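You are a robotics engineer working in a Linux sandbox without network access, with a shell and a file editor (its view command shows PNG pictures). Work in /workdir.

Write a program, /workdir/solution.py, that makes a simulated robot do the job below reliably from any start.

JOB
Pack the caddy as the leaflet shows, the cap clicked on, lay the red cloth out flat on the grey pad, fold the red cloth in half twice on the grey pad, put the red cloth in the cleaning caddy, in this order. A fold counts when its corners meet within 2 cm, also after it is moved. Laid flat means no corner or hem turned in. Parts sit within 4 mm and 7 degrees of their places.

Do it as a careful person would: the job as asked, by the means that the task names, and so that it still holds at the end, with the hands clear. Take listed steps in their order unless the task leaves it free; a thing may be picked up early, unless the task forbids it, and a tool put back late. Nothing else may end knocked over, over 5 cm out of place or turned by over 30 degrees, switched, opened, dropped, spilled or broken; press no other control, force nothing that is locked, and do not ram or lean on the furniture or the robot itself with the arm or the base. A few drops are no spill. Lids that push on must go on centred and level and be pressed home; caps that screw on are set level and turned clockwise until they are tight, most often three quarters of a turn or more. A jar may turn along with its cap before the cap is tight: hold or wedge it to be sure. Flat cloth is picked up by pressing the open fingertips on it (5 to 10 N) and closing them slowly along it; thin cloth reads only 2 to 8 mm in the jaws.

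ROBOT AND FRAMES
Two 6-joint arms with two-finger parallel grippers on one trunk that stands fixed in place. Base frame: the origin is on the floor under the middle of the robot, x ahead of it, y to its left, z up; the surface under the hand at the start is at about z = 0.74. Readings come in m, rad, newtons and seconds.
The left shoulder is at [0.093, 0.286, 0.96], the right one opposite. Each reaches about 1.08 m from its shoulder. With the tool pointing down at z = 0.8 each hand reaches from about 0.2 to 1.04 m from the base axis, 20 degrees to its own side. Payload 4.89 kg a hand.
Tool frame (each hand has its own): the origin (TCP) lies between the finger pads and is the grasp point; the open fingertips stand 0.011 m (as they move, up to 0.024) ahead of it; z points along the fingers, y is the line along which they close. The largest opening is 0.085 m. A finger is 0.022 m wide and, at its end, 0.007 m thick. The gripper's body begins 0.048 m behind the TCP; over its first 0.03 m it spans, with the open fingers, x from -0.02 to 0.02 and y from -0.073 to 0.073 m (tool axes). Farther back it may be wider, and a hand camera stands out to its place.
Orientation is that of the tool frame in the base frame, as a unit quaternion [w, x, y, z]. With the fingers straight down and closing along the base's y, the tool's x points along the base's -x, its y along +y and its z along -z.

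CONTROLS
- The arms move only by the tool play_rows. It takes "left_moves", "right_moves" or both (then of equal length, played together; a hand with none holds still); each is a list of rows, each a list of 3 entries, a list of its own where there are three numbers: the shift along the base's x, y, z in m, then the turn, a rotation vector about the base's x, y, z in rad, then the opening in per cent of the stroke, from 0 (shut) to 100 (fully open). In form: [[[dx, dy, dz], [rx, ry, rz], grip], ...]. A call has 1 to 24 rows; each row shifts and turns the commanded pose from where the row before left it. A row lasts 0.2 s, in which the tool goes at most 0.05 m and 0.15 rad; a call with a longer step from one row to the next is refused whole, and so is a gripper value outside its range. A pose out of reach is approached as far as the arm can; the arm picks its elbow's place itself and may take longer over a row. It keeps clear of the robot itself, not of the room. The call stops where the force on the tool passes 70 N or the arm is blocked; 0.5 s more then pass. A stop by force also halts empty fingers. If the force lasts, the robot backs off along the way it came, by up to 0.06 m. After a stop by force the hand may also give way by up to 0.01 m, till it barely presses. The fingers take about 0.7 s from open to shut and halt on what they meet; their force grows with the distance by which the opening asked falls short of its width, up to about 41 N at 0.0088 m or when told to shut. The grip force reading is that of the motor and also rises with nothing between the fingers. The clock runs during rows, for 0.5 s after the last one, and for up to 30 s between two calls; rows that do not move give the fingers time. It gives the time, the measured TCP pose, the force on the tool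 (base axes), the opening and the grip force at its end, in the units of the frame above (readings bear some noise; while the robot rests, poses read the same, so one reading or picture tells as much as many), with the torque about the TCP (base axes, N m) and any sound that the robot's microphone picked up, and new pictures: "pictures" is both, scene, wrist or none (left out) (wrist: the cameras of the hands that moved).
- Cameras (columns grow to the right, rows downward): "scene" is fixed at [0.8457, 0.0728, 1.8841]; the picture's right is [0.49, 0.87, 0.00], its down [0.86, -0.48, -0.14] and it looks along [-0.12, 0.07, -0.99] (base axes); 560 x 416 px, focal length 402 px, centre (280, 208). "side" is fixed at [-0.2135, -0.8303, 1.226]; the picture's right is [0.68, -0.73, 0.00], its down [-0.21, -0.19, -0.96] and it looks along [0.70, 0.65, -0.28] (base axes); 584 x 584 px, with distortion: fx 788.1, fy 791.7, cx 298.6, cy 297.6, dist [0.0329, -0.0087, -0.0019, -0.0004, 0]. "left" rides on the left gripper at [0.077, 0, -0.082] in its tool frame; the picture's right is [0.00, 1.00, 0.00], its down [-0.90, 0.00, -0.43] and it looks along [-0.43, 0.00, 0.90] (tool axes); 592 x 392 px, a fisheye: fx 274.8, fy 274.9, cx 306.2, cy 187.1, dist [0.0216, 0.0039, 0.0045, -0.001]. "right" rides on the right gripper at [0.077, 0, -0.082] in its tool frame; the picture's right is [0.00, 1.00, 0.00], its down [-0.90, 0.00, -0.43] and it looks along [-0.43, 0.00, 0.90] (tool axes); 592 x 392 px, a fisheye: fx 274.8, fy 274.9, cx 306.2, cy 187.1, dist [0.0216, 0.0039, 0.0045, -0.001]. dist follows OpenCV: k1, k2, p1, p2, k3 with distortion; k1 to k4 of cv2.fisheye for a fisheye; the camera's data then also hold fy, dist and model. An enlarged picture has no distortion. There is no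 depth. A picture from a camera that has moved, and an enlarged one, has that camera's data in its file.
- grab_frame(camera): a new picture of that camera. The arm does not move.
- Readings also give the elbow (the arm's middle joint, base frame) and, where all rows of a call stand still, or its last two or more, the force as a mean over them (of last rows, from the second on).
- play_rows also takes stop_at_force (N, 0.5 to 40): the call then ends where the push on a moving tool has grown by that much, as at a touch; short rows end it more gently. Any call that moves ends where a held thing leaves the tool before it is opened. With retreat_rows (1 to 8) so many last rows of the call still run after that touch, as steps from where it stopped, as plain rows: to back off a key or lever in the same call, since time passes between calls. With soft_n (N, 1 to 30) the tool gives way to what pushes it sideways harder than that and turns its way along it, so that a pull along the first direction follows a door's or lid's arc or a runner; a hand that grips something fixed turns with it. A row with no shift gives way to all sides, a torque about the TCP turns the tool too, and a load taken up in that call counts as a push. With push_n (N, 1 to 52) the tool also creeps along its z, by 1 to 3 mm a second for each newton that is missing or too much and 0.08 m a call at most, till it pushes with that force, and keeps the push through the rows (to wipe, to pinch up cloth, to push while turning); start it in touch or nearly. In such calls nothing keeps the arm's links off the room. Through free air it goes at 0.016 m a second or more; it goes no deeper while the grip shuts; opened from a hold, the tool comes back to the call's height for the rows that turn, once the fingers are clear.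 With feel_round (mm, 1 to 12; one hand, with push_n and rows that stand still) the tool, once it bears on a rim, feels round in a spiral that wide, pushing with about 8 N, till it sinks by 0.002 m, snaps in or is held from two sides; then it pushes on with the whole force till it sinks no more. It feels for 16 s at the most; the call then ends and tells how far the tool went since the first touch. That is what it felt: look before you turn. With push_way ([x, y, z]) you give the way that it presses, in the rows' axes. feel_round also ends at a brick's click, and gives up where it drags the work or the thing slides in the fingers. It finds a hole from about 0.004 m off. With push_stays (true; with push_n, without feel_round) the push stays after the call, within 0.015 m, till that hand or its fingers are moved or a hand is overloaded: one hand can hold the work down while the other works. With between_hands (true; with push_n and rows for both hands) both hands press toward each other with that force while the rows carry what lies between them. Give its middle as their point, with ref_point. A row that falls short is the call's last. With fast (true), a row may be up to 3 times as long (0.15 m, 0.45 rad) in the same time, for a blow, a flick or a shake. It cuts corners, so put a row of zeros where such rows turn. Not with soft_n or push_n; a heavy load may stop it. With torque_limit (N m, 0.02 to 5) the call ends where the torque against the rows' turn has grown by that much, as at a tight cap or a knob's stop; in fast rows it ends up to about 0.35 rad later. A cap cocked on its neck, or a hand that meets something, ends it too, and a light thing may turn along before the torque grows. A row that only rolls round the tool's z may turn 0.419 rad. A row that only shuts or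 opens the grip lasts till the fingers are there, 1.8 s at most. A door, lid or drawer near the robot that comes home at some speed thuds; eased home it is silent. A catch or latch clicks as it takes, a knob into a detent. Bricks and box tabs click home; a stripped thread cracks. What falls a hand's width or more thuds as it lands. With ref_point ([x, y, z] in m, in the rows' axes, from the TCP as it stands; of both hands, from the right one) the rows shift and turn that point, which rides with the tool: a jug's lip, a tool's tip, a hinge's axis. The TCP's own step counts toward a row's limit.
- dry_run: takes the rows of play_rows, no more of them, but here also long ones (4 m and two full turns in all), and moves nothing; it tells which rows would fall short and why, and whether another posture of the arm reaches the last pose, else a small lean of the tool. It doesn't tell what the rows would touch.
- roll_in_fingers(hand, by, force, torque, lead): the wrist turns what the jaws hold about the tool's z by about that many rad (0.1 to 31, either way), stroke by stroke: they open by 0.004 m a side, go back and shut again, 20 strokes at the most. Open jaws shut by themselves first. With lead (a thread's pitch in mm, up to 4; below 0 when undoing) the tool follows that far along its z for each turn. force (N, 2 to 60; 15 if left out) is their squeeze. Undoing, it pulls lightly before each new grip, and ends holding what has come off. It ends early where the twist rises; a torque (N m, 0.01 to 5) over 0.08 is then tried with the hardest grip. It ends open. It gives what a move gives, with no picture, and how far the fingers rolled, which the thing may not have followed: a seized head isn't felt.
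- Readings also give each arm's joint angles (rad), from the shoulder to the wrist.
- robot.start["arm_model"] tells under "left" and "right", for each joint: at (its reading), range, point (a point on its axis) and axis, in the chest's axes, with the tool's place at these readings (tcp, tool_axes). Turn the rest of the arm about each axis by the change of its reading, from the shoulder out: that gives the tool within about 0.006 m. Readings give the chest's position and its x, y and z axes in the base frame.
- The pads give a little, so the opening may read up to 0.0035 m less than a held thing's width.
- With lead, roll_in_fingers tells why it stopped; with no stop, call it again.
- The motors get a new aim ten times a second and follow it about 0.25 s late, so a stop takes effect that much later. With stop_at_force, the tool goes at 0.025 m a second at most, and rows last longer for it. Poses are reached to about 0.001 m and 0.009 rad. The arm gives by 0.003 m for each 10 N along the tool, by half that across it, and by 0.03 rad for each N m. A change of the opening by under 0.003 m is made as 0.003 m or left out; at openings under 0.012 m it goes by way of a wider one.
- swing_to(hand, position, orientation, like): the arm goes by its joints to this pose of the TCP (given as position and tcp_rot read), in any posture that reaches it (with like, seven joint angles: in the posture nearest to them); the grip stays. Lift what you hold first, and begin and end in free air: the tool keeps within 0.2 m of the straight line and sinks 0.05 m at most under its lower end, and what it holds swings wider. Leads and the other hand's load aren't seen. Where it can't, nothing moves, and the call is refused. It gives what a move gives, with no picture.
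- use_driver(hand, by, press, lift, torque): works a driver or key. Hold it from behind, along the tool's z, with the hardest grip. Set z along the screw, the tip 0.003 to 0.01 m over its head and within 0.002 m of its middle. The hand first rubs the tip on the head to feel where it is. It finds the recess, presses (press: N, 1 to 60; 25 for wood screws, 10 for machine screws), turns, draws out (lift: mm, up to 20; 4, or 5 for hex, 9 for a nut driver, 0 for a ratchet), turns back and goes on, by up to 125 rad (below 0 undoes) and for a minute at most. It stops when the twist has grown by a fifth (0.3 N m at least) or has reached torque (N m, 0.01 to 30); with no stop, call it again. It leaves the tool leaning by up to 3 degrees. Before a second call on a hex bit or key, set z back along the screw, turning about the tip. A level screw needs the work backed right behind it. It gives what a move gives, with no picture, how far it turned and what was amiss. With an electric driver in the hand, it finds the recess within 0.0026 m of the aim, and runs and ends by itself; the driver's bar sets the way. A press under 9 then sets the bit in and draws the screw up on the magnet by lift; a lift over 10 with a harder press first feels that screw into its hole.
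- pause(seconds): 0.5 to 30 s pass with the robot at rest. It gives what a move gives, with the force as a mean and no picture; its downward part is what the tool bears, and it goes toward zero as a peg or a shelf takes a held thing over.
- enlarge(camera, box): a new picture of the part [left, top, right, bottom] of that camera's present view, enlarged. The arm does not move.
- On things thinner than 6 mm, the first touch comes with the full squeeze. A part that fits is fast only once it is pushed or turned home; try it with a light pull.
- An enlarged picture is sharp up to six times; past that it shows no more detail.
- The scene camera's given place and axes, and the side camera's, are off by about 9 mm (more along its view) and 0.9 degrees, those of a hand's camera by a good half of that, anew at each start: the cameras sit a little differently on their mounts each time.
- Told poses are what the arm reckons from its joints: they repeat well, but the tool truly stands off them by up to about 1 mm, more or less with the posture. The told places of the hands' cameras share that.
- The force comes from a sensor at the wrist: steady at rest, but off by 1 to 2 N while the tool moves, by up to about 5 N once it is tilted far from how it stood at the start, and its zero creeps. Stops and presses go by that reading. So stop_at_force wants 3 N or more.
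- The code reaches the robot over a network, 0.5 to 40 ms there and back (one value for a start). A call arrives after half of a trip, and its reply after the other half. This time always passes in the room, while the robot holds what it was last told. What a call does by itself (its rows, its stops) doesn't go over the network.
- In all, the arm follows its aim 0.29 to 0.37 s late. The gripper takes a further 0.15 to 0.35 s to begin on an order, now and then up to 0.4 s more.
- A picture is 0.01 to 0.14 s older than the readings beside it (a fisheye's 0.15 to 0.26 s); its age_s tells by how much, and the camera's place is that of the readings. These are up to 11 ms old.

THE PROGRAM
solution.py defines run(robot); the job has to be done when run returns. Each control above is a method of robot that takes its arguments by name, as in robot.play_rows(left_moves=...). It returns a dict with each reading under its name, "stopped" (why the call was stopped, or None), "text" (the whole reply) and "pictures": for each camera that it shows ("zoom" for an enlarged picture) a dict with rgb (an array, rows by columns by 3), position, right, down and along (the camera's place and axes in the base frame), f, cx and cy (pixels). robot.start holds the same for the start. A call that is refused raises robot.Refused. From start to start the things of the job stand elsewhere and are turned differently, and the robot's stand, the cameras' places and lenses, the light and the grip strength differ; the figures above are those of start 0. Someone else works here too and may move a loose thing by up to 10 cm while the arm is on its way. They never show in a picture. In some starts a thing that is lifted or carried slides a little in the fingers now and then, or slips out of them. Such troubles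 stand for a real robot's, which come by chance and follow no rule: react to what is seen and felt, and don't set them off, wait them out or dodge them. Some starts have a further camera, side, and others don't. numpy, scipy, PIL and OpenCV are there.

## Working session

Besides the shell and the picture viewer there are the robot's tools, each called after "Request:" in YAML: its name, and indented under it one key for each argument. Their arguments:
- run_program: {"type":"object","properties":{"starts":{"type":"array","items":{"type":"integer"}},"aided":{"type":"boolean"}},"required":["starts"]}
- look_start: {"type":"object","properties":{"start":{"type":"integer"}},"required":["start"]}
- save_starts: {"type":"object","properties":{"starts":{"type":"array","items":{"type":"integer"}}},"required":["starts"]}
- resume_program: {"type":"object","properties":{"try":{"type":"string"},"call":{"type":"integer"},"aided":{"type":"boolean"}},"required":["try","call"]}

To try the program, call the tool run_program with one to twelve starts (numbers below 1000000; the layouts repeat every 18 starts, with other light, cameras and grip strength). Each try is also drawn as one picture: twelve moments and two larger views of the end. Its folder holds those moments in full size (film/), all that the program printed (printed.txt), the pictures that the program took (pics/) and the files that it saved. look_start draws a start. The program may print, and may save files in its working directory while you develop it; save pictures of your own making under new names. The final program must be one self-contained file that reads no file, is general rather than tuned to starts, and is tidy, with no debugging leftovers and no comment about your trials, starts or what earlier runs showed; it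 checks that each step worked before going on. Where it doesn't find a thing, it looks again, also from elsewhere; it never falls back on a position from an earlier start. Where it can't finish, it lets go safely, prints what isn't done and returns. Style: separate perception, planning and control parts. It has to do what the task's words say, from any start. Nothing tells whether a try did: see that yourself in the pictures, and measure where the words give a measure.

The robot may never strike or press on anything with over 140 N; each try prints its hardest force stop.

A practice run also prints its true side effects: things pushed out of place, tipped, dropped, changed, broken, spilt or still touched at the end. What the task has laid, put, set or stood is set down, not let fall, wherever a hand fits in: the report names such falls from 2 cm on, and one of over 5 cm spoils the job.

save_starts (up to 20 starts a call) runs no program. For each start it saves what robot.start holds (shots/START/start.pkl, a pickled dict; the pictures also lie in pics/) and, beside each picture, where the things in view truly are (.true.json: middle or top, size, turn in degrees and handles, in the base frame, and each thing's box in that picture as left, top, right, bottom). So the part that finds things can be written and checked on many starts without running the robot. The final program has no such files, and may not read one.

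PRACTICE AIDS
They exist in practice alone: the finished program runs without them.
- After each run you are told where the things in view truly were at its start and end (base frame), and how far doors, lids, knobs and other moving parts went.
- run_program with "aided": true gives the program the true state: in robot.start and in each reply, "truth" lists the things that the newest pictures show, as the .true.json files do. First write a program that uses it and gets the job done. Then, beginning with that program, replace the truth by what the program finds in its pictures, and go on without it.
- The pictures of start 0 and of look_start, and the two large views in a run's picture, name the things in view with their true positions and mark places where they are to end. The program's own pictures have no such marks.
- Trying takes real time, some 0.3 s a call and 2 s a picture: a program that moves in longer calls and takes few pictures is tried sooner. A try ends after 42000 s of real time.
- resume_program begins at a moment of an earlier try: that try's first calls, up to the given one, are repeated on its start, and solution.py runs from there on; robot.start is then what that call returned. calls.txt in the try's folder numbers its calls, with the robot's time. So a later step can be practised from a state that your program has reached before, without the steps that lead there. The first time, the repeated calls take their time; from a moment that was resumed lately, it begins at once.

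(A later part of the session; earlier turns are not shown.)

```bash
cd /workdir/dev; cat src/60_holds.py
```

```text
# ======================================================================================
# Planning: pinches of the cloth, and the ways along which it is carried
# ======================================================================================

SIDES = {"left": 1.0, "right": -1.0}
PINCH_GAP, PINCH_HOVER = 0.042, 0.04
P = dict(deep=0.035, tip=0.008, gap2=0.06, ridge=0.07, stow=4)  #D


class Hold:
    """Where a hand's shut fingertips are, the hand's yaw, and its tilt as a rotation vector.

    draw is how far the hand goes along its closing line while the jaws shut on the cloth.
    """

    def __init__(self, point, yaw, tilt=(0.0, 0.0, 0.0), draw=0.0):
        self.p, self.yaw, self.tilt, self.draw = np.array(point, float), yaw, np.array(tilt, float), draw

    @classmethod
    def of(cls, pose):
        axis = np.cross(-UP, pose.R[:, 2])
        tilt = unit(axis) * math.atan2(np.linalg.norm(axis), -pose.R[2, 2])
        hold = cls(pose.p, bearing(-(turn(-tilt) @ pose.R)[:, 0]), tilt)
        return hold.shifted(pose.p - hold.pose().p)

    @property
    def line(self):
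        return heading(self.yaw + math.pi / 2)

    def at(self, point):
        return Hold(point, self.yaw, self.tilt, self.draw)

    def shifted(self, shift):
        return self.at(self.p + shift)

    def tilted(self, tilt):
        return Hold(self.p, self.yaw, self.tilt + tilt, self.draw)

    def opened(self):
        return self.shifted(-self.draw * self.line)

    def toward(self, other, part):
        return Hold(self.p + part * (other.p - self.p), self.yaw + part * (other.yaw - self.yaw),
                    self.tilt + part * (other.tilt - self.tilt), other.draw)

    def pose(self, gap=0.0):
        """The tool's pose, with the lowest edge of its fingertips at the hold's height."""
        R = turn(self.tilt) @ tool_axes(self.yaw)
        dip = 0.009 * abs(R[2, 0]) + (gap / 2 + 0.003) * abs(R[2, 1])
        return Pose(self.p - finger_reach(gap) * R[:, 2] + dip * UP, R)


def shifted(holds, shift):
    return {hand: hold.shifted(shift) for hand, hold in holds.items()}


def middle_of(holds):
    return np.mean([hold.p for hold in holds.values()], axis=0)


def inward(holds):
    """For each hand the level direction toward the other; none for a hand that works alone."""
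    return {hand: unit(at_height(middle_of(holds) - hold.p, 0.0)) for hand, hold in holds.items()}


def spanned(holds, span):
    """Two holds, this far apart about their middle."""
    return {h: holds[h].at(middle_of(holds) - span / 2 * way) for h, way in inward(holds).items()}


def course(start, end, count, rise=1.0):
    """Holds from start to end, two hands as if joined by a rod; a rise over 1 changes height late."""
    first, last = middle_of(start), middle_of(end)

    def hold(hand, t):
        a, b = (start[hand].p - first)[:2], (end[hand].p - last)[:2]
        arm = (1 - t) * np.linalg.norm(a) + t * np.linalg.norm(b)
        point = first + t * (last - first) + arm * heading(bearing(a) + t * wrap(bearing(b) - bearing(a)))
        return start[hand].toward(end[hand], t).at(at_height(point, start[hand].toward(end[hand], t ** rise).p[2]))

    return [{hand: hold(hand, t) for hand in start} for t in np.arange(1, count + 1) / count]


class Pinch:
    """Where the open fingers are set, the heading along which they close, and the price of a lean."""

    def __init__(self, point, line, cost=0.0, upright=3.0, tilt=(0.0, 0.0, 0.0)):
        self.p, self.line, self.cost, self.upright, self.tilt = point, line, cost, upright, tilt


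class Grab:
    """One or two places by which to lift the cloth, each with the pinches that would do there.

    The cloth lies toward body from them; unseen is how much of the held hem may lie beyond them unseen.
    A pinch leaves a pleat, which falls open if it is let go over the table's edge: that is to drape.
    """

    def __init__(self, places, body=None, unseen=0.0, drape=False):
        self.places, self.body, self.unseen, self.drape = places, body, unseen, drape


def hem_grab(sheet, hem):
    """Holds near the ends of a hem, best with the fingers closing across it."""
    places = []
    for along, end in ((0.03, 1.0), (hem.length - 0.03, -1.0)):
        point, out = hem.at(along)
        places.append([Pinch(point - inset * out, bearing(out) + end * skew, cost)
                       for inset, skew, cost in ((0.029, 0.0, 0.0), (0.029, math.pi / 4, 3.0),
                                                 (0.032, -math.pi / 4, 4.0), (0.016, math.pi / 2, 5.0))])
    return Grab(places, np.cross(UP, unit(places[1][0].p - places[0][0].p)),
                max(CLOTH_SIDE - hem.length, 0.0), hem.length > 0.22 and sheet.share > 0.5)


def tip_grab(sheet, tips):
    """Holds just inside tips of the outline, with both fingers on the cloth; None if there is no room."""
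    middle, places = sheet.outline.mean(0), []
    for tip in tips:
        inside = unit(np.mean([p for p in sheet.outline if np.linalg.norm(p - tip) < 0.06], axis=0) - tip)
        pinches = [Pinch(tip + inset * inside, bearing(inside) + skew, 40 * inset)
                   for inset in (0.03, 0.04, 0.055) for skew in np.array([0, 2, 1, -1]) * math.pi / 4]
        places.append([pinch for pinch in pinches if sheet.depth(
            pinch.p + np.outer([0.025, 0.0, -0.025], heading(pinch.line))).min() > 0.002][:5])
    body = np.cross(UP, unit(tips[-1] - tips[0]))
    return Grab(places, body * math.copysign(1.0, body @ (middle - tips[0]))) if all(places) else None


def opening_grabs(sheet, shunned):
    """Ways to lift the cloth so that it opens: by a hem, else by two far ends, else by one corner."""
    grabs = [hem_grab(sheet, hem) for hem in sheet.hems() if hem.merit > 0.085 and hem.length > 0.16]
    if sheet.share < 0.7 and np.linalg.norm(np.subtract(*sheet.ends())) > 0.33:
        grabs.append(tip_grab(sheet, sheet.ends()))
    return list(filter(None, grabs + [tip_grab(sheet, [tip]) for tip in sheet.tips(shunned)]))


class Carry:
    """A plan for the cloth: the holds at which it is pinched and let go, and the way it is laid."""

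    def __init__(self, cost, start, end, way):
        self.cost, self.start, self.end, self.way = cost, start, end, way

    def hanging(self, holds, back, height):
        """Upright holds this far short of the given ones, and this much higher."""
        return {h: hold.shifted(height * UP - back * self.way).tilted(-hold.tilt) for h, hold in holds.items()}

    def aloft(self, holds, height=0.335):
        """The holds from which the whole hanging cloth is laid."""
        return self.hanging(holds, 0.31, height)


class ClothPlanner:
    """Finds postures in which the hands hold the cloth, clear of the room and of each other."""

    def __init__(self, arms, room):
        self.arms, self.room = arms, room
        self.boxes = Boxes(room.boxes(cloth=False))

    def options(self, hand, hold, level, upright):
        """(cost, hold, balls) for each lean that the hand can take; level keeps both fingertips down."""
        arm, options = self.arms[hand], []
        axes = [(0.0, hold.line)] + ([] if level else [(1.5, heading(hold.yaw))])
        for (cost, axis), lean in itertools.product(axes, np.arange(-0.72, 0.73, 0.09)):
            leaning = hold.tilted(lean * axis)
            shut, wide = leaning.pose(), leaning.opened().pose(PINCH_GAP)
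            if arm.reaches(shut, 0.012) and arm.reaches(wide.raised(PINCH_HOVER), 0.008):
                free = self.boxes.gap(arm.balls(wide, PINCH_GAP))
                if free > 0.004:
                    options.append((cost + upright * lean ** 2 + 40 * max(0.015 - free, 0.0), leaning,
                                    arm.balls(shut, 0.02)))
        return sorted(options, key=lambda option: option[0])

    @staticmethod
    def together(options):
        """The cheapest of the hands' options that leave room for each other: its cost and holds."""
        for choice in sorted(itertools.product(*options.values()), key=lambda c: sum(o[0] for o in c)):
            if len(choice) == 1 or ball_gap(choice[0][2], choice[1][2]) > 0.012:
                return sum(o[0] for o in choice), {h: o[1] for h, o in zip(options, choice)}
        return np.inf, None

    def carries(self, pinches, motion, way, cost=0.0):
        """The cheapest ways to pinch the cloth and to let it go after a motion, which is a Pose."""
        swing, choices = bearing(motion.R[:, 0]), {}
        steady = (inward({hand: options[0] for hand, options in pinches.items()}) if len(pinches) > 1
                  else dict.fromkeys(pinches, -way @ motion.R))
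        for hand in pinches:
            arm, choices[hand] = self.arms[hand], []
            for pinch, side in itertools.product(pinches[hand], (1, -1)):
                start = Hold(pinch.p, pinch.line + side * math.pi / 2, pinch.tilt)
                start.draw = PINCH_GAP / 2 * start.line @ steady[hand]
                start.p += start.draw * start.line
                end = Hold(motion.apply(start.p), start.yaw + swing, draw=start.draw)
                roll = arm.roll(start.pose()) - swing + wrap(arm.outward(end.p) - arm.outward(start.p))
                if abs(roll) < arm.roll_limit - 0.3:
                    first, last = (self.options(hand, hold, hold is start, pinch.upright) for hold in (start, end))
                    if first and last:
                        choices[hand].append((pinch.cost + first[0][0] + last[0][0], pinch.cost, first, last))
        carries = []
        for choice in sorted(itertools.product(*choices.values()), key=lambda c: sum(o[0] for o in c)):
            if len(carries) > 2 and sum(o[0] for o in choice) > min(c.cost for c in carries) - cost:
                break
            a, start = self.together({h: o[2] for h, o in zip(choices, choice)})
            b, end = self.together({h: o[3] for h, o in zip(choices, choice)}) if start else (a, None)
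            if end:
                carries.append(Carry(cost + a + b + sum(o[1] for o in choice), start, end, way))
        return carries

    def feasible(self, carries, steps):
        """The cheapest carry for which the hands can follow the holds that steps(carry) gives."""
        return next((carry for carry in sorted(carries, key=lambda c: c.cost)[:12]
                     if all(map(self.allows, steps(carry)))), None)

    def allows(self, holds):
        try:
            return bool(self.poses(holds))
        except Trouble:
            return False

    def spreading(self, grab):
        """How to lift the cloth by a grab and lay it toward the robot, with the same face up if possible."""
        pad, points = self.room.pad, np.array([place[0].p for place in grab.places])
        short = self.room.brink + 0.035 if grab.drape else 0.13 + min(grab.unseen / 4, 0.025)
        goal, way = pad.apply([-short, 0.005 + min(grab.unseen / 2, 0.055), 0.002]), -pad.R[:, 0]
        for body in (grab.body, -grab.body):
            swing = wrap(bearing(-way) - bearing(body))
            if abs(swing) < 2.0:
                R = turn(UP * swing)
                order = 1 if (R @ (points[0] - points[1])) @ pad.R[:, 1] > 0 else -1
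                carry = self.feasible(
                    self.carries(dict(zip(HANDS, grab.places[::order])), Pose(goal - R @ points.mean(0), R), way),
                    lambda c: course(c.start, c.aloft(c.end), 10, 0.5) + course(c.aloft(c.end), c.end, 6))
                if carry:
                    carry.flip = body is not grab.body  #D
                    return carry
        return None

    def sliding(self, quad, edge):
        """The holds by which the shut fingertips draw the cloth, by this edge, to the pad's middle."""
        out, sheet = quad.outs[edge], quad.sheet
        now = Pose(at_height(quad.midpoint(edge), self.room.pad.p[2]), turn(UP * bearing(out)))
        breadth = now.inverse().apply(sheet.outline)[:, 1]
        goal = self.room.pad @ Pose(np.zeros(3), turn(UP * edge * math.pi / 2))
        motion = goal @ Pose([CLOTH_SIDE / 2, -(breadth.min() + breadth.max()) / 2, 0.0]) @ now.inverse()
        points = []
        for side in (1, -1):
            line = now.apply([[-0.022 - run, side * (quad.lengths[edge] / 2 - 0.035 - run / 2), 0.0]
                              for run in np.arange(0.0, 0.1, 0.005)])
            points.append(line[np.argmax(sheet.depth(line) > 0.016)])
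        points.sort(key=lambda point: -point[1] - 0.3 * point[0])
        for order, yaw in itertools.product((1, -1), (0.0, 0.6, -0.6, 1.5)):
            start = {h: Hold(point, SIDES[h] * yaw) for h, point in zip(HANDS, points[::order])}
            end = {h: Hold(motion.apply(hold.p), hold.yaw + bearing(motion.R[:, 0])) for h, hold in start.items()}
            steps = [start] + course(start, end, 14)
            if all(map(self.allows, steps)):
                return steps
        raise Trouble("the hands have no room to slide the cloth")

    def hauling(self, grab):
        """How one hand lifts the cloth by a grab and trails it over the pad."""
        carries, pinches = [], grab.places[0]
        for hand, cost in (("left", 0.0), ("right", 1.0)):
            carries += self.carries({hand: pinches}, Pose(np.zeros(3)), np.zeros(3), cost)
        return self.feasible(carries, lambda c: self.trailing(c.start))

    def trailing(self, holds):
        """The holds by which one hand takes the cloth aloft and lays it across the pad."""
        pad, (hand, hold), arms = self.room.pad, next(iter(holds.items())), self.arms
        last = pad.apply([-0.06, 0.27 if hand == "left" else 0.2, 0.006])
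        first = pad.apply([0.05, -0.08, 0.42])
        high, end = ({hand: Hold(point, hold.yaw + arms[hand].outward(point) - arms[hand].outward(hold.p))}
                     for point in (first, last))
        up = {hand: hold.shifted(0.2 * UP).tilted(-hold.tilt)}
        return course(holds, up, 7) + course(up, high, 12, 0.6) + course(high, high, 2) + course(high, end, 22)

    def folding(self, quad, spine):
        """How to lift the cloth by its middle line, across an earlier fold's spine, and lay it doubled."""
        pad, carries = self.room.pad, []
        for edge in range(4) if spine is None else ((spine + 1) % 4, (spine + 3) % 4):
            sides = [(edge - 1) % 4, (edge + 1) % 4]
            insets = [0.017 if spine is None else 0.012 if side == spine else P["deep"] for side in sides]
            ends = np.array([quad.midpoint(side) for side in sides])
            across, middle = unit(ends[1] - ends[0]), ends.mean(0)
            ends += np.outer([insets[0], -insets[1]], across)
            way, out = pad.R @ heading(edge * math.pi / 2), np.cross(across, UP)
            R = turn(UP * wrap(bearing(way) - bearing(out)))
            motion = Pose(pad.apply([0.0, 0.01, 0.006]) + 0.062 * way - R @ middle, R)
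            pinches = [[Pinch(end, bearing(out), upright=15.0 if side == spine else 3.0)]
                       for end, side in zip(ends, sides)]
            for order in (1, -1):
                carries += self.carries(dict(zip(HANDS, pinches[::order])), motion, way, (5.5, 0.0, 5.0, 0.0)[edge])
        return self.feasible(carries, lambda c: self.doubling(c, c.start))

    @staticmethod
    def doubling(carry, holds):
        """The holds by which the pinched middle line rises, goes back and is laid forward."""
        up, back = shifted(carry.start, 0.165 * UP), shifted(carry.end, 0.16 * UP - 0.2 * carry.way)
        low = shifted(back, -0.022 * UP)
        end = {h: hold.tilted(0.5 * np.cross(UP, carry.way)) for h, hold in carry.end.items()}
        return course(holds, up, 8) + course(up, back, 8) + course(back, low, 3) + course(low, end, 17, 1.3)

    def stowing(self, quad, spine, first):
        """How to lift the folded cloth by the edge that is its spine and lay it in the tray."""
        caddy, out, carries = self.room.caddy, quad.outs[spine], []
        kind = P["stow"]
        point = quad.midpoint(spine) - {1: 0.03, 2: 0.0, 3: 0.014, 4: 0.012, 5: 0.014}[kind] * out
        ways, ahead, hang = [caddy.R[:, 1], -caddy.R[:, 1]], {1: 0.044, 2: 0.075, 3: 0.06, 4: 0.062, 5: 0.06}[kind], 0.135
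        if kind == 2:
            out = unit(out + quad.outs[first])
            point, hang = quad.middle + 0.075 * out, 0.18
            ways = [caddy.R @ heading(a * math.pi / 4) for a in (1, 3, 5, 7)]
        if kind == 5:
            point = point + 0.03 * quad.outs[first]
        for way in ways:
            R = turn(UP * (bearing(way) - bearing(out)))
            goal = caddy.apply(Caddy.TRAY_MIDDLE + 0.007 * UP) + R @ at_height(point - quad.middle, 0.0) - 0.012 * (kind == 4) * way
            line = bearing(out) + (0.0 if kind in (1, 4) else math.pi / 2)
            carries += self.carries({"right": [Pinch(point, line, tilt=0.08 * (kind == 4) * np.cross(UP, out))]}, Pose(goal - R @ point, R), way,
                                    abs(bearing(R[:, 0])))
        for carry in carries:
            carry.hang = hang
            if kind == 4:
                carry.end = {h: hold.tilted(0.25 * np.cross(UP, carry.way)) for h, hold in carry.end.items()}
                carry.hang = 0.12
        return self.feasible(carries, lambda c: self.ferrying(c, c.start) + self.bedding(c, self.ferrying(c, c.start)[-1]))

    @staticmethod
    def ferrying(carry, holds):
        """The holds by which the folded cloth rises and goes over to the tray."""
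        up, over = shifted(holds, (carry.hang + 0.03) * UP), carry.hanging(carry.end, min(carry.hang - 0.01, 0.15), carry.hang + 0.05)
        return course(holds, up, 9) + course(up, over, 15)

    @staticmethod
    def bedding(carry, holds):
        """The holds by which the folded cloth, which hangs over the tray, is laid in it."""
        over = carry.hanging(carry.end, min(carry.hang - 0.01, 0.15), carry.hang + 0.05)
        down = shifted(over, -0.06 * UP)
        return course(holds, over, 3) + course(over, down, 5) + course(down, carry.end, 14, 1.3)

    def poses(self, holds, gap=0.0):
        """Poses for these holds, leaning as little more as reach and room demand."""
        for apart in np.arange(0.0, 0.7, 0.06):
            poses = {}
            for (hand, hold), way in zip(holds.items(), inward(holds).values()):
                arm = self.arms[hand]
                outward = np.cross(heading(arm.outward(hold.p)), UP)
                leaning = (hold.tilted(apart * np.cross(UP, -way) + lean * outward).pose(gap)
                           for lean in np.arange(0.0, 1.2, 0.03))
                poses[hand] = next((pose for pose in leaning if arm.reaches(pose, 0.005)), None)
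                if poses[hand] is None:
                    raise Trouble("the %s hand does not reach where the cloth has to go" % hand)
            balls = [self.arms[h].balls(pose, gap) for h, pose in poses.items()]
            if min(map(self.boxes.gap, balls)) < 0.002:
                break
            if len(balls) == 1 or ball_gap(*balls) > 0.008:
                return poses
        raise Trouble("the hands have no room to carry the cloth")

    def path(self, steps, gaps=0.0):
        """For each hand, the poses for a list of holds."""
        poses = [self.poses(holds, gap) for holds, gap in zip(steps, np.broadcast_to(gaps, len(steps)))]
        return {hand: [step[hand] for step in poses] for hand in poses[0]}
```

```bash
cd /workdir/dev; cat src/80_fold.py src/90_job.py
```

```text
# ======================================================================================
# Control: spreading, folding and stowing the cloth
# ======================================================================================

PINCH_FORCE = 7.0
# Least openings of the shut jaws with one layer of cloth pinched up between them, and with two.
ONE_LAYER, TWO_LAYERS = 0.0017, 0.0031


class Pincher:
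    """Takes hold of cloth, carries it and lets it go."""

    def __init__(self, rig, room):
        self.rig, self.room = rig, room
        self.planner = ClothPlanner(rig.arms, room)

    def holding(self, hand):
        return self.rig.asked[hand] == 0.0 and 0.0012 < self.rig.gap(hand) < 0.03

    def follow(self, steps, gaps=None, **options):
        """Takes the hands through a list of holds; returns the last."""
        path = self.planner.path(steps, 0.0 if gaps is None else gaps)
        self.rig.move(path, None if gaps is None else dict.fromkeys(path, gaps), **options)
        return steps[-1]

    def carry(self, steps, **options):
        """The same with the cloth in the fingers."""
        holds = self.follow(steps, **options)
        if not all(map(self.holding, holds)):
            raise Trouble("the cloth has slipped from the fingers")
        return holds

    def press(self, hand, force):
        """Lowers the hand from just over the cloth till it pushes on it."""
        rig = self.rig
        idle = rig.force(hand)[2]
        for _ in range(3):
            rig.grip({hand: rig.asked[hand]}, rows=6, push_n=force, push_way=[0, 0, -1])
            if rig.force(hand)[2] - idle > 0.65 * force:
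                break
        log("  press", hand, balance(rig, hand))  #D

    def pinch(self, holds, least=ONE_LAYER):
        """Presses the open fingertips on the cloth, shuts them along it and lifts it a little."""
        rig, empty, lifted = self.rig, list(holds), {}
        for hand in sorted(holds, key=lambda h: -holds[h].p[0]):
            rig.travel(hand, holds[hand].opened().pose(PINCH_GAP).raised(PINCH_HOVER), PINCH_GAP)
        for gap in PINCH_GAP + np.array([0.0, 0.006, 0.012]):
            for hand in empty:
                pose = holds[hand].opened().pose(gap)
                if gap > PINCH_GAP:
                    rig.move({hand: pose.raised(PINCH_HOVER)}, {hand: gap}, step=0.01)
                rig.move({hand: pose.raised(0.006)}, step=0.01, stop_at_force=5.0)
                self.press(hand, PINCH_FORCE)
            self.gather({hand: holds[hand] for hand in empty}, gap)
            lifted.update({h: holds[h].at(Hold.of(rig.pose(h)).p + 0.018 * UP) for h in empty})
            try:
                rig.move({h: lifted[h].pose() for h in empty}, step=0.005)
            except Stopped:
                rig.rest()
            pinched(rig, holds)  #D
            empty = [hand for hand in holds if rig.gap(hand) < least]
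            if not empty:
                return lifted
        raise Trouble("the fingers did not catch the cloth")

    def gather(self, holds, gap):
        """Shuts the pressed fingers slowly, rubbing a little; they rise as they grow longer."""
        rig, parts = self.rig, np.minimum(np.arange(1, 14) / 10, 1.0)
        gaps = np.where(gap * (1 - parts) > 0.012, gap * (1 - parts), 0.0)
        rise = finger_reach(0.0) - finger_reach(gap) - 0.0008
        rig.play({h: [rig.pose(h).shifted(t * (hold.draw * hold.line + rise * UP)
                                          + 0.0006 * (i % 2) * heading(hold.yaw)) for i, t in enumerate(parts)]
                  for h, hold in holds.items()}, dict.fromkeys(holds, gaps))

    def pinch_doubled(self, holds, lead):
        """One hand raises a ridge from the spine; the other takes that ridge by both of its layers."""
        rig, second, way = self.rig, other_hand(lead), inward(holds)[lead]
        nip = holds[second].shifted(P["tip"] * UP).pose()
        rig.travel(second, rig.arms[second].drawn_in(nip.shifted(0.05 * UP + 0.04 * way)), P["gap2"])
        self.pinch({lead: holds[lead]}, TWO_LAYERS)
        rig.move({lead: holds[lead].shifted(P["ridge"] * UP + 0.012 * way).pose()}, step=0.008)
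        rig.move({second: [nip.raised(0.04), nip]}, step=0.01)
        tipshot(rig, [second], "open", 0, 0.14)  #D
        rig.grip({second: 0.0})
        pinched(rig, holds)  #D
        level = shifted(holds, P["ridge"] * UP)
        rig.move({hand: hold.pose() for hand, hold in level.items()}, step=0.008)
        pinched(rig, holds)  #D
        if min(map(rig.gap, holds)) < TWO_LAYERS - 0.0003:
            raise Trouble("the fingers did not catch both layers")
        return level

    def unpinch(self, holds):
        """Opens the fingers on the cloth as they were shut, which smooths the pinch out, and lifts them."""
        opened = {h: hold.opened() for h, hold in holds.items()}
        self.follow([holds] + course(holds, opened, 7), PINCH_GAP * np.minimum(np.arange(2, 10) / 7, 1.0))
        self.withdraw(opened)

    def withdraw(self, holds):
        """Lifts the empty hands; the robot may take the end of their push for a loss, and stop."""
        gap = max(self.rig.asked[hand] for hand in holds)
        try:
            self.follow([shifted(holds, PINCH_HOVER * UP)], [gap])
        except Stopped:
            self.follow([shifted(holds, PINCH_HOVER * UP)], [gap])

    def free_hands(self):
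        """Frees the hands after trouble; cloth that hangs from one of them is laid on the pad."""
        rig, pad = self.rig, self.room.pad
        holder = next((hand for hand in HANDS if self.holding(hand)
                       and rig.pose(hand).p[2] > pad.p[2] + 0.07), None)
        for hand in HANDS:
            if hand != holder and not rig.parked(hand):
                rig.grip({hand: max(rig.gap(hand), 0.03)})
                rig.move({hand: rig.arms[hand].drawn_in(rig.pose(hand).raised(0.05))})
                rig.park(hand)
        if holder:
            try:
                self.follow(self.planner.trailing({holder: Hold.of(rig.pose(holder))}))
            finally:
                self.unpinch({holder: Hold.of(rig.pose(holder))})


class Folder(Pincher):
    """Lays the cloth flat, folds it and stows it, and looks at it after each step."""

    def __init__(self, rig, room, survey):
        super().__init__(rig, room)
        self.survey = survey

    def inspect(self):
        sheet = self.survey.cloth()
        self.planner = ClothPlanner(self.rig.arms, self.room)
        inspected(self, sheet)  #D
        return sheet

    def lay_flat(self):
        """Lifts the cloth and lays it down again till it lies flat on the pad; returns its Quad."""
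        pad, shunned, best, stalls = self.room.pad, None, 0.0, 0
        for _ in range(16):
            sheet = self.inspect()
            quad = Quad(sheet) if sheet.share > 0.9 else None
            try:
                if quad and not quad.flaw([]):
                    if np.abs(pad.inverse().apply(quad.corners)[:, :2]).max() < Pad.SIDE / 2 - 0.002:
                        return quad
                    self.slide(quad, int(np.argmax(np.array(quad.outs) @ (pad.p - quad.middle))))
                    continue
                stalls = stalls + 1 if sheet.share < best + 0.03 else 0
                best = max(best, sheet.share)
                grabs = opening_grabs(sheet, shunned)
                first = stalls % max(len(grabs), 1)
                grab = next(filter(self.open_out, grabs[first:] + grabs[:first]), None)
                if grab is None:
                    raise Trouble("the hands cannot reach the cloth")
                if len(grab.places) == 1:
                    shunned, best = pad.apply([-0.06, 0.27, 0.0]), 0.0
            except Trouble as trouble:
                log("TROUBLE", trouble)  #D
                self.free_hands()
        raise Trouble("the cloth does not lie flat")

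    def open_out(self, grab):
        """Lifts the cloth by a grab and lays it down again; tells whether the hands could reach it."""
        alone = len(grab.places) == 1
        carry = self.planner.hauling(grab) if alone else self.planner.spreading(grab)
        if carry:
            planned(self, carry)  #D
            holds = self.pinch(carry.start)
            self.unpinch(self.carry(self.planner.trailing(holds)) if alone else self.spread(grab, carry, holds))
            if grab.drape:
                self.slide(Quad(self.inspect()), 0)
        return carry is not None

    def spread(self, grab, carry, holds):
        """Draws the pinched cloth taut in the air and lays it over the pad; returns the holds."""
        rig, planner = self.rig, self.planner
        span = min(np.linalg.norm(holds["left"].p - holds["right"].p) - 0.002, 0.26)
        holds = self.carry(course(holds, carry.aloft(spanned(carry.end, span)), 20, 0.5))
        if not 0.22 < span < 0.25:
            rig.rest()
            apart = course(holds, spanned(holds, 0.42), int((0.42 - span) / 0.005))
            self.carry([holds] + list(itertools.takewhile(planner.allows, apart)), stop_at_force=3.0)
            span = np.linalg.norm(Hold.of(rig.pose("left")).p - Hold.of(rig.pose("right")).p) - 0.003
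        hung(rig, span)  #D
        end = shifted(spanned(carry.end, span), max(span / 2 - 0.15, 0.0) * self.room.pad.R[:, 1])
        high, low = carry.aloft(end), shifted(end, 0.014 * UP - 0.035 * carry.way)
        touching = carry.aloft(end, 0.27 + min(grab.unseen / 3, 0.05))
        return self.carry(course(high, touching, 3) + course(touching, low, 18, 1.1) + course(low, end, 3))

    def slide(self, quad, edge):
        """Draws the cloth by this edge to the pad's middle, under the shut fingertips."""
        rig, steps = self.rig, self.planner.sliding(quad, edge)
        for hand, pose in self.planner.poses(shifted(steps[0], PINCH_HOVER * UP)).items():
            rig.travel(hand, pose, 0.0)
        self.follow(course(shifted(steps[0], PINCH_HOVER * UP), shifted(steps[0], 0.005 * UP), 3))
        for hand in HANDS:
            self.press(hand, 4.0)
        depth = {h: (Hold.of(rig.pose(h)).p[2] - steps[0][h].p[2]) * UP for h in HANDS}
        steps = [{h: hold.shifted(depth[h]) for h, hold in holds.items()} for holds in steps]
        self.withdraw(self.follow(steps + steps[-1:]))

    def fold(self, quad, spines):
        """Folds the cloth in half once more; returns its Quad, and the edges that are then folds."""
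        spine = spines[0] if spines else None
        carry = self.planner.folding(quad, spine)
        if carry is None:
            raise Trouble("the hands cannot reach the cloth's middle line")
        planned(self, carry)  #D
        if spines:
            holds = self.pinch_doubled(carry.start, max(HANDS, key=lambda h: carry.start[h].p @ quad.outs[spine]))
        else:
            holds = self.pinch(carry.start)
        steps = self.planner.doubling(carry, holds)
        if spines: self.carry(steps[:8]); shot(self.rig, "up", self.room.pad.p + 0.08 * UP); steps = steps[8:]  #D
        holds = self.carry(steps)
        corners_now(self.rig, "down")  #D
        self.rig.grip(dict.fromkeys(holds, 0.022))
        past = shifted(holds, 0.045 * carry.way - 0.003 * UP)
        self.withdraw(self.follow(course(holds, past, 6), [0.022] * 6))
        spines = spines + [round(bearing(carry.way) / (math.pi / 2)) % 4]
        quad = Quad(self.inspect())
        log("FOLD", len(spines), quad.flaw(spines), corner_spread(self.rig)); checkpoint(self.rig, "fold%d" % len(spines))  #D
        if len(spines) == 2 and quad.sheet.share < 0.3: return quad, spines  #D
        if quad.flaw(spines):
            raise Trouble("the fold is not neat: " + quad.flaw(spines))
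        return quad, spines

    def stow(self, quad, spines):
        """Lays the folded cloth in the caddy's tray."""
        carry = self.planner.stowing(quad, spines[1], spines[0])
        if carry is None:
            raise Trouble("the hand cannot take the folded cloth to the tray")
        planned(self, carry)  #D
        holds = self.carry(self.planner.ferrying(carry, self.pinch(carry.start, TWO_LAYERS)))
        shot(self.rig, "ferry", self.rig.pose("right").p - 0.08 * UP)  #D
        hanging = Box(Pose(holds["right"].p - 0.08 * UP), (0.2, 0.2, 0.18), is_round=True)
        carry.end = shifted(carry.end, self.survey.track_caddy(hanging))
        self.planner = ClothPlanner(self.rig.arms, self.room)
        holds = self.carry(self.planner.bedding(carry, holds))
        corners_now(self.rig, "down")  #D
        self.unpinch(holds)
        shot(self.rig, "stowed", self.room.caddy.apply(Caddy.TRAY_MIDDLE))  #D
        sheet = self.inspect()
        log("STOWED", corner_spread(self.rig))  #D
        if np.abs(self.room.caddy.inverse().apply(sheet.outline) - Caddy.TRAY_MIDDLE)[:, :2].max() > 0.12:
            raise Trouble("the cloth does not lie inside the tray")
# ======================================================================================
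# The job
# ======================================================================================

class Job:
    """Takes the steps in their order, and keeps the list of what is still to do."""

    CLOTH_STEPS = ["lay the cloth flat", "fold it once", "fold it again", "put it in the caddy"]

    def __init__(self, robot):
        room = Room()
        self.rig = Rig(robot, room)
        self.survey = Survey(self.rig, room)
        self.packer = Packer(self.rig, room, self.survey)
        self.folder = Folder(self.rig, room, self.survey)
        self.to_do = ["pack the " + part.name for part in PARTS] + self.CLOTH_STEPS

    def work(self):
        self.survey.begin()
        checkpoint(self.rig, "begin")  #D
        for part in PARTS:
            self.survey.overview()
            self.packer.pack(part)
            self.to_do.pop(0)
            checkpoint(self.rig, part.name.split()[-1])  #D
        for _ in range(4):
            self.to_do = list(self.CLOTH_STEPS)
            try:
                return self.see_to_cloth()
            except Trouble as trouble:
                print("Starting afresh with the cloth, as %s." % trouble)
                log("TROUBLE afresh", trouble)  #D
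                self.folder.free_hands()
        raise Trouble("the cloth does not come out right")

    def see_to_cloth(self):
        quad, spines = self.folder.lay_flat(), []
        checkpoint(self.rig, "flat")  #D
        for _ in range(2):
            self.to_do.pop(0)
            quad, spines = self.folder.fold(quad, spines)
        self.to_do.pop(0)
        self.folder.stow(quad, spines)
        self.to_do.pop(0)

    def let_go(self):
        """Sets down what the hands hold and takes them clear, as far as that can be done."""
        worker = self.packer if len(self.to_do) > len(self.CLOTH_STEPS) else self.folder
        for step in (worker.free_hands, self.rig.park):
            try:
                step()
            except Trouble as trouble:
                print("While letting go: %s." % trouble)


def run(robot):
    debug_start(robot)  #D
    job = Job(robot)
    try:
        job.work()
    except Trouble as trouble:
        log("GIVING UP", trouble)  #D
        print("Giving up, as %s." % trouble)
        job.let_go()
    except Exception: log(traceback.format_exc())  #D
    print("Not done: %s." % ", ".join(job.to_do) if job.to_do else "The job is done.")
```

```bash
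cd /workdir/dev; cat src/70_ctl.py src/75_pack.py
```

```text
# ======================================================================================
# Control: the robot's motions and senses
# ======================================================================================

ROW_SHIFT, ROW_TURN, ROWS_PER_CALL = 0.046, 0.144, 24
PARKING = {"left": Pose([0.45, 0.5, 1.05], tool_axes()), "right": Pose([0.45, -0.5, 1.05], tool_axes())}


def other_hand(hand):
    return HANDS[hand == HANDS[0]]


class Rig:
    """Keeps the newest readings, turns poses into rows and takes the pictures."""

    def __init__(self, robot, room):
        self.robot, self.room = robot, room
        self.reading = robot.start
        chest = np.array(robot.start["chest position"])
        self.arms = {h: ArmModel(robot.start["arm_model"][h], chest) for h in HANDS}
        self.cameras = {name: Camera(name, robot.start["pictures"][name],
                                     self.pose(name) if name in HANDS else None)
                        for name in HANDS + ("scene",)}
        self.asked = {h: self.gap(h) for h in HANDS}
        self.loads = dict.fromkeys(HANDS)
        self.still = True

    def pose(self, hand):
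        w, x, y, z = self.reading[hand + "_tcp_rot"]
        return Pose(self.reading[hand + "_position"], Rotation.from_quat([x, y, z, w]).as_matrix())

    def gap(self, hand):
        return self.reading[hand + "_finger_gap"]

    def force(self, hand):
        return np.array(self.reading[hand + "_wrist_force"])

    def squeeze(self, hand):
        return self.reading[hand + "_grip_force"]

    def heard(self, *sounds):
        return any(line.startswith("heard") and sound in line
                   for line in self.reading["text"].splitlines() for sound in sounds)

    def balls(self, hand):
        return self.arms[hand].balls(self.pose(hand), self.gap(hand))

    def play(self, paths, gaps=None, **options):
        """Plays one row for each pose of the hands' paths; tells whether a touch ended it."""
        count = len(next(iter(paths.values())))
        gaps = {h: np.broadcast_to((gaps or {}).get(h, self.asked[h]), count) for h in paths}
        last = {h: self.pose(h) for h in paths}
        for hand, path in paths.items():
            if not all(self.arms[hand].reaches(pose, 0.001) for pose in path):
                raise Trouble("the %s hand cannot reach along its path" % hand)
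        for first in range(0, count, ROWS_PER_CALL):
            moves = {}
            for hand, path in paths.items():
                rows = []
                for i in range(first, min(first + ROWS_PER_CALL, count)):
                    self.asked[hand] = float(np.clip(gaps[hand][i], 0.0, STROKE))
                    rows.append([(path[i].p - last[hand].p).tolist(),
                                 turn_between(last[hand].R, path[i].R).tolist(),
                                 100.0 * self.asked[hand] / STROKE])
                    last[hand] = path[i]
                moves[hand + "_moves"] = rows
            try:
                self.reading, self.still = self.robot.play_rows(**moves, **options), False
            except self.robot.Refused as refusal:
                raise Trouble("the robot refused a move: %s" % refusal) from refusal
            played(self, paths, count, options)  #D
            reason = self.reading["stopped"]
            if reason and ("as much as was asked" in reason
                           or "feel_round" in options and "left the tool" not in reason):
                return True
            if reason:
                raise Stopped(reason)
        return False

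    def move(self, goals, gaps=None, step=ROW_SHIFT, **options):
        """Moves the hands together along straight lines through their lists of poses."""
        goals = {h: [self.pose(h)] + (g if isinstance(g, list) else [g]) for h, g in goals.items()}
        paths = {h: [] for h in goals}
        for leg in range(1, len(next(iter(goals.values())))):
            count = 1
            for poses in goals.values():
                a, b = poses[leg - 1], poses[leg]
                count = max(count, math.ceil(np.linalg.norm(b.p - a.p) / step),
                            math.ceil(np.linalg.norm(turn_between(a.R, b.R)) / ROW_TURN))
            for hand, poses in goals.items():
                paths[hand] += [poses[leg - 1].toward(poses[leg], (i + 1) / count)
                                for i in range(count)]
        return self.play(paths, gaps, **options)

    def grip(self, gaps, rows=1, **options):
        """Takes the fingers to these openings, in so many rows."""
        return self.play({h: [self.pose(h)] * rows for h in gaps},
                         {h: np.linspace(self.asked[h], g, rows + 1)[1:] for h, g in gaps.items()},
                         **options)

    def travel(self, hand, goal, gap=None):
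        """Takes the hand, with what it holds, round the obstacles to the goal."""
        widest = max(self.gap(hand), gap or 0.0)
        route = plan_route(self.arms[hand], self.pose(hand), goal, widest, self.room,
                           self.balls(other_hand(hand)), self.loads[hand])
        self.move({hand: route}, None if gap is None else {hand: gap})

    def parked(self, hand):
        return np.linalg.norm(self.pose(hand).p - PARKING[hand].p) < 0.01

    def park(self, *hands):
        """Takes the hands out of each other's way and out of the scene camera's view."""
        for hand in sorted(hands or HANDS, key=lambda h: self.pose(h).p[0]):
            if not self.parked(hand):
                self.travel(hand, PARKING[hand])

    def rest(self, seconds=0.5):
        self.reading, self.still = self.robot.pause(seconds=seconds), True

    def view(self, camera, take, key):
        if not self.still:
            self.rest()
        balls = [self.balls(hand) for hand in HANDS if hand != camera]
        if camera in HANDS:
            tool, own = self.pose(camera), placed_balls(self.pose(camera), self.gap(camera))
            balls.append(own[tool.inverse().apply(own[:, :3])[:, 2] > -0.06])
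        blockers = np.vstack(balls) + [0.0, 0.0, 0.0, 0.002]
        reply = take()
        pictured(self, camera, reply)  #D
        return View(self.cameras[camera], reply["pictures"][key], blockers)

    def look(self, camera):
        return self.view(camera, lambda: self.robot.grab_frame(camera=camera), camera)

    def zoom(self, camera, point, size):
        """An enlarged view that is about this high (m) at the point."""
        own = self.cameras[camera]
        eye = (self.pose(camera) @ own.mount if camera in HANDS else own.mount) @ own.correction
        shape = np.array([1.0, 1.0]) if camera in HANDS else own.lens.size / own.lens.size[1]
        half = min(own.lens.f[0] * math.atan(size / 2 / np.linalg.norm(point - eye.p)), 190.0) * shape
        middle = np.clip(own.lens.pixels(eye.inverse().apply(point)), half, own.lens.size - half)
        box = [int(v) for v in np.concatenate([middle - half, middle + half])]
        return self.view(camera, lambda: self.robot.enlarge(camera=camera, box=box), "zoom")
# ======================================================================================
# Control: packing the caddy
# ======================================================================================

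CAP_DEPTH = 0.026


class Packer:
    """Takes each part to its seat."""

    def __init__(self, rig, room, survey):
        self.rig, self.room, self.survey = rig, room, survey

    def pack(self, part):
        room, planner = self.room, PartPlanner(part, self.rig.arms, self.room)
        problem = "it does not get there"
        for _ in range(14):
            try:
                if part not in room.loose:
                    self.survey.find(part)
                if self.in_seat(part) and self.finish(part):
                    room.packed.add(part)
                    del room.loose[part]
                    return
                if part is CAP and not self.survey.cap_known:
                    self.survey.check_cap()
                transfer = planner.first_transfer(room.loose[part])
                if transfer: log(part.name, transfer.hand, transfer.source.p, transfer.target.p, round(transfer.cost, 1), transfer.grasp.width, transfer.grasp.depth)  #D
                if transfer is None:
                    self.rake(part, *planner.raking(room.loose[part]))
                elif self.pick(part, transfer):
                    self.deliver(part, transfer)
            except Trouble as trouble:
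                problem = trouble
                log("TROUBLE", trouble)  #D
                self.free_hands()
                room.loose.pop(part, None)
        raise Trouble("the %s is not packed: %s" % (part.name, problem))

    def in_seat(self, part, proud=0.025):
        """Whether the part stands in its place, at most this much too high."""
        pose, seat = self.room.loose[part], self.room.seat(part)
        return (np.linalg.norm((pose.p - seat.p)[:2]) < 0.007 and pose.p[2] - seat.p[2] < proud
                and part.offset(pose, seat)[1] < 0.14)

    def finish(self, part):
        """Presses the cap on, or a part home that stands proud; tells whether it then sits well."""
        if part is CAP or not self.in_seat(part, 0.004):
            self.press(part, (20.0, 35.0, 50.0) if part is CAP else (8.0,))
            self.room.loose.pop(part)
            self.survey.check_seat(part)
            if part not in self.room.loose:
                raise Trouble("the %s has left its place" % part.name)
        return self.in_seat(part, 0.005)

    def rake(self, part, hand, tool, way):
        """Sets the shut fingertips on the part and draws it along."""
        rig = self.rig
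        log("  RAKE", hand, tool.p, way)  #D
        rig.park(other_hand(hand))
        rig.travel(hand, tool.raised(0.06), 0.0)
        rig.move({hand: tool.raised(0.025)}, step=0.01, stop_at_force=4.0)
        rig.move({hand: tool}, step=0.002, stop_at_force=4.0)
        rig.move({hand: rig.pose(hand).shifted(RAKE * way)}, step=0.004, stop_at_force=12.0)
        rig.move({hand: rig.arms[hand].drawn_in(rig.pose(hand).raised(0.06))})
        del self.room.loose[part]

    def pick(self, part, transfer):
        """Takes the part up, unless it turns out to be elsewhere."""
        rig, hand, grasp, source = self.rig, transfer.hand, transfer.grasp, transfer.source
        rig.park(other_hand(hand))
        for high in (True, False):
            ready = backed_off(source @ grasp.tool, STAND_OFF)
            if high:
                lowest = placed_balls(ready, STROKE)[:, 2].min()
                ready = rig.arms[hand].drawn_in(ready.raised(max(self.room.table + 0.16 - lowest, 0.03)))
            rig.travel(hand, ready, grasp.opening)
            source = part.nearest_twin(self.survey.check_loose(hand, part), source)
            shift, twist = part.offset(source, transfer.source)
            if shift > 0.012 or twist > 0.2:
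                return False
        tool = source @ grasp.tool
        rig.move({hand: backed_off(tool, STAND_OFF - 0.01)})
        if rig.move({hand: tool}, step=0.005, stop_at_force=8.0):
            raise Trouble("the fingers met something on their way to the %s" % part.name)
        del self.room.loose[part]
        rig.grip({hand: grasp.closing})
        held = rig.pose(hand).inverse() @ source
        rig.loads[hand] = (part, grasp.tool.inverse().shifted((held.p - grasp.tool.inverse().p) * [1, 0, 1]))
        log("  held", part.name, off(rig, part, rig.pose(hand) @ rig.loads[hand][1]))  #D
        self.check_grip(hand, grasp)
        rig.move({hand: rig.pose(hand).raised(0.045)}, step=0.015)
        self.check_grip(hand, grasp)
        return True

    def holding(self, hand):
        return self.rig.squeeze(hand) > 3.0 and self.rig.gap(hand) > self.rig.asked[hand] + 0.0008

    def check_grip(self, hand, grasp):
        if not self.holding(hand) or self.rig.gap(hand) > grasp.width + 0.003:
            part, self.rig.loads[hand] = self.rig.loads[hand][0], None
            raise Trouble("the fingers do not hold the %s" % part.name)

    def carrying(self, hand, pose):
        """The tool's pose that puts the held part at this pose."""
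        return pose @ self.rig.loads[hand][1].inverse()

    def deliver(self, part, transfer):
        """Puts the held part where the transfer ends."""
        if np.linalg.norm(transfer.target.p - self.room.seat(part).p) > 0.03:
            self.set_down(transfer.hand, transfer.target, transfer.grasp.opening)
        else:
            self.insert(transfer.hand, part, transfer)
            self.release(transfer.hand, transfer.grasp.width + 0.014)
            self.survey.check_seat(part)

    def set_down(self, hand, target, opening):
        rig = self.rig
        tool = self.carrying(hand, target)
        rig.travel(hand, tool.raised(SLIDE + 0.015))
        if not rig.move({hand: tool.raised(0.005)}, step=0.004, stop_at_force=4.0):
            rig.move({hand: tool.raised(-0.006)}, step=0.0015, stop_at_force=3.0)
        part = rig.loads[hand][0]
        self.room.loose[part], self.survey.views[part] = target, []
        self.release(hand, opening)

    def release(self, hand, opening):
        rig = self.rig
        rig.grip({hand: opening})
        rig.loads[hand] = None
        rig.move({hand: rig.arms[hand].drawn_in(backed_off(rig.pose(hand), STAND_OFF))}, step=0.02)

    def insert(self, hand, part, transfer):
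        rig, room = self.rig, self.room
        depth = CAP_DEPTH if part is CAP else Caddy.SOCKET_DEPTH

        def seated():
            return self.carrying(hand, part.nearest_twin(room.seat(part), transfer.target))

        for _ in range(2):
            for _ in range(3):
                rig.travel(hand, seated().raised(depth + SLIDE + 0.005))
                self.check_grip(hand, transfer.grasp)
                if self.survey.check_caddy(hand, room.seat(part).raised(depth).p) < 0.01:
                    break
            if self.lower(hand, seated(), depth):
                return
            rig.move({hand: rig.pose(hand).raised(SLIDE)}, step=0.01)
        raise Trouble("the %s does not go into its place" % part.name)

    def lower(self, hand, seated, depth):
        """Lowers the held part by touch, as it may have slid down in the fingers; tells if it went in."""
        rig = self.rig

        def height():
            return rig.pose(hand).p[2] - seated.p[2]

        rig.move({hand: seated.raised(depth + SLIDE)}, step=0.01)
        touched = (rig.move({hand: seated.raised(depth + 0.005)}, step=0.004, stop_at_force=4.0)
                   or rig.move({hand: seated.raised(depth - 0.008)}, step=0.0015, stop_at_force=4.0))
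        rim = max(height(), depth)
        log("  lowered", touched, round(1000 * height(), 1))  #D
        if touched and not rig.heard("snap"):
            rig.grip({hand: rig.asked[hand]}, rows=2, push_n=9.0, feel_round=3.0, push_way=[0, 0, -1])
        if rig.heard("snap"):
            return True
        if height() > rim - 0.0015:
            return False
        rig.move({hand: rig.pose(hand).raised(0.006 - height())}, step=0.004, stop_at_force=12.0)
        if rig.heard("snap"):
            return True
        rig.move({hand: rig.pose(hand).raised(-0.004 - height())}, step=0.0015, stop_at_force=8.0)
        log("  down", round(1000 * height(), 1))  #D
        return rig.heard("snap") or height() < rim - 0.004

    def press(self, part, forces):
        """Presses a part home with the shut fingertips, harder and harder until it clicks."""
        rig, room = self.rig, self.room

        def on_top():
            top = room.seat(part).raised(part.size[2] / 2 + finger_reach(0.0)).p
            return Pose(top, tool_axes(rig.arms["right"].outward(top)))

        rig.park("left")
        rig.travel("right", on_top().raised(0.06), 0.0)
        self.survey.check_caddy("right", room.seat(part).p)
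        rig.move({"right": on_top().raised(0.035)}, step=0.02)
        if not rig.move({"right": on_top().raised(0.008)}, step=0.004, stop_at_force=4.0):
            rig.move({"right": on_top().raised(-0.005)}, step=0.002, stop_at_force=4.0)
        for force in forces:
            rig.grip({"right": 0.0}, rows=6, push_n=force)
            if rig.heard("snap", "click"):
                break
        rig.move({"right": on_top().raised(0.06)}, step=0.02)

    def free_hands(self):
        """Sets a held part down on the pad, and backs the hands away from where they worked."""
        rig = self.rig
        for hand in HANDS:
            if rig.loads[hand] and self.holding(hand):
                part, held = rig.loads[hand]
                grasp = Grasp(held.inverse(), rig.gap(hand) + 0.005, 0.0, 0.019)
                place = PartPlanner(part, rig.arms, self.room).resting_place(hand, grasp)
                self.set_down(hand, place, grasp.opening)
            elif not rig.parked(hand):
                self.release(hand, min(rig.gap(hand) + 0.015, STROKE))
```

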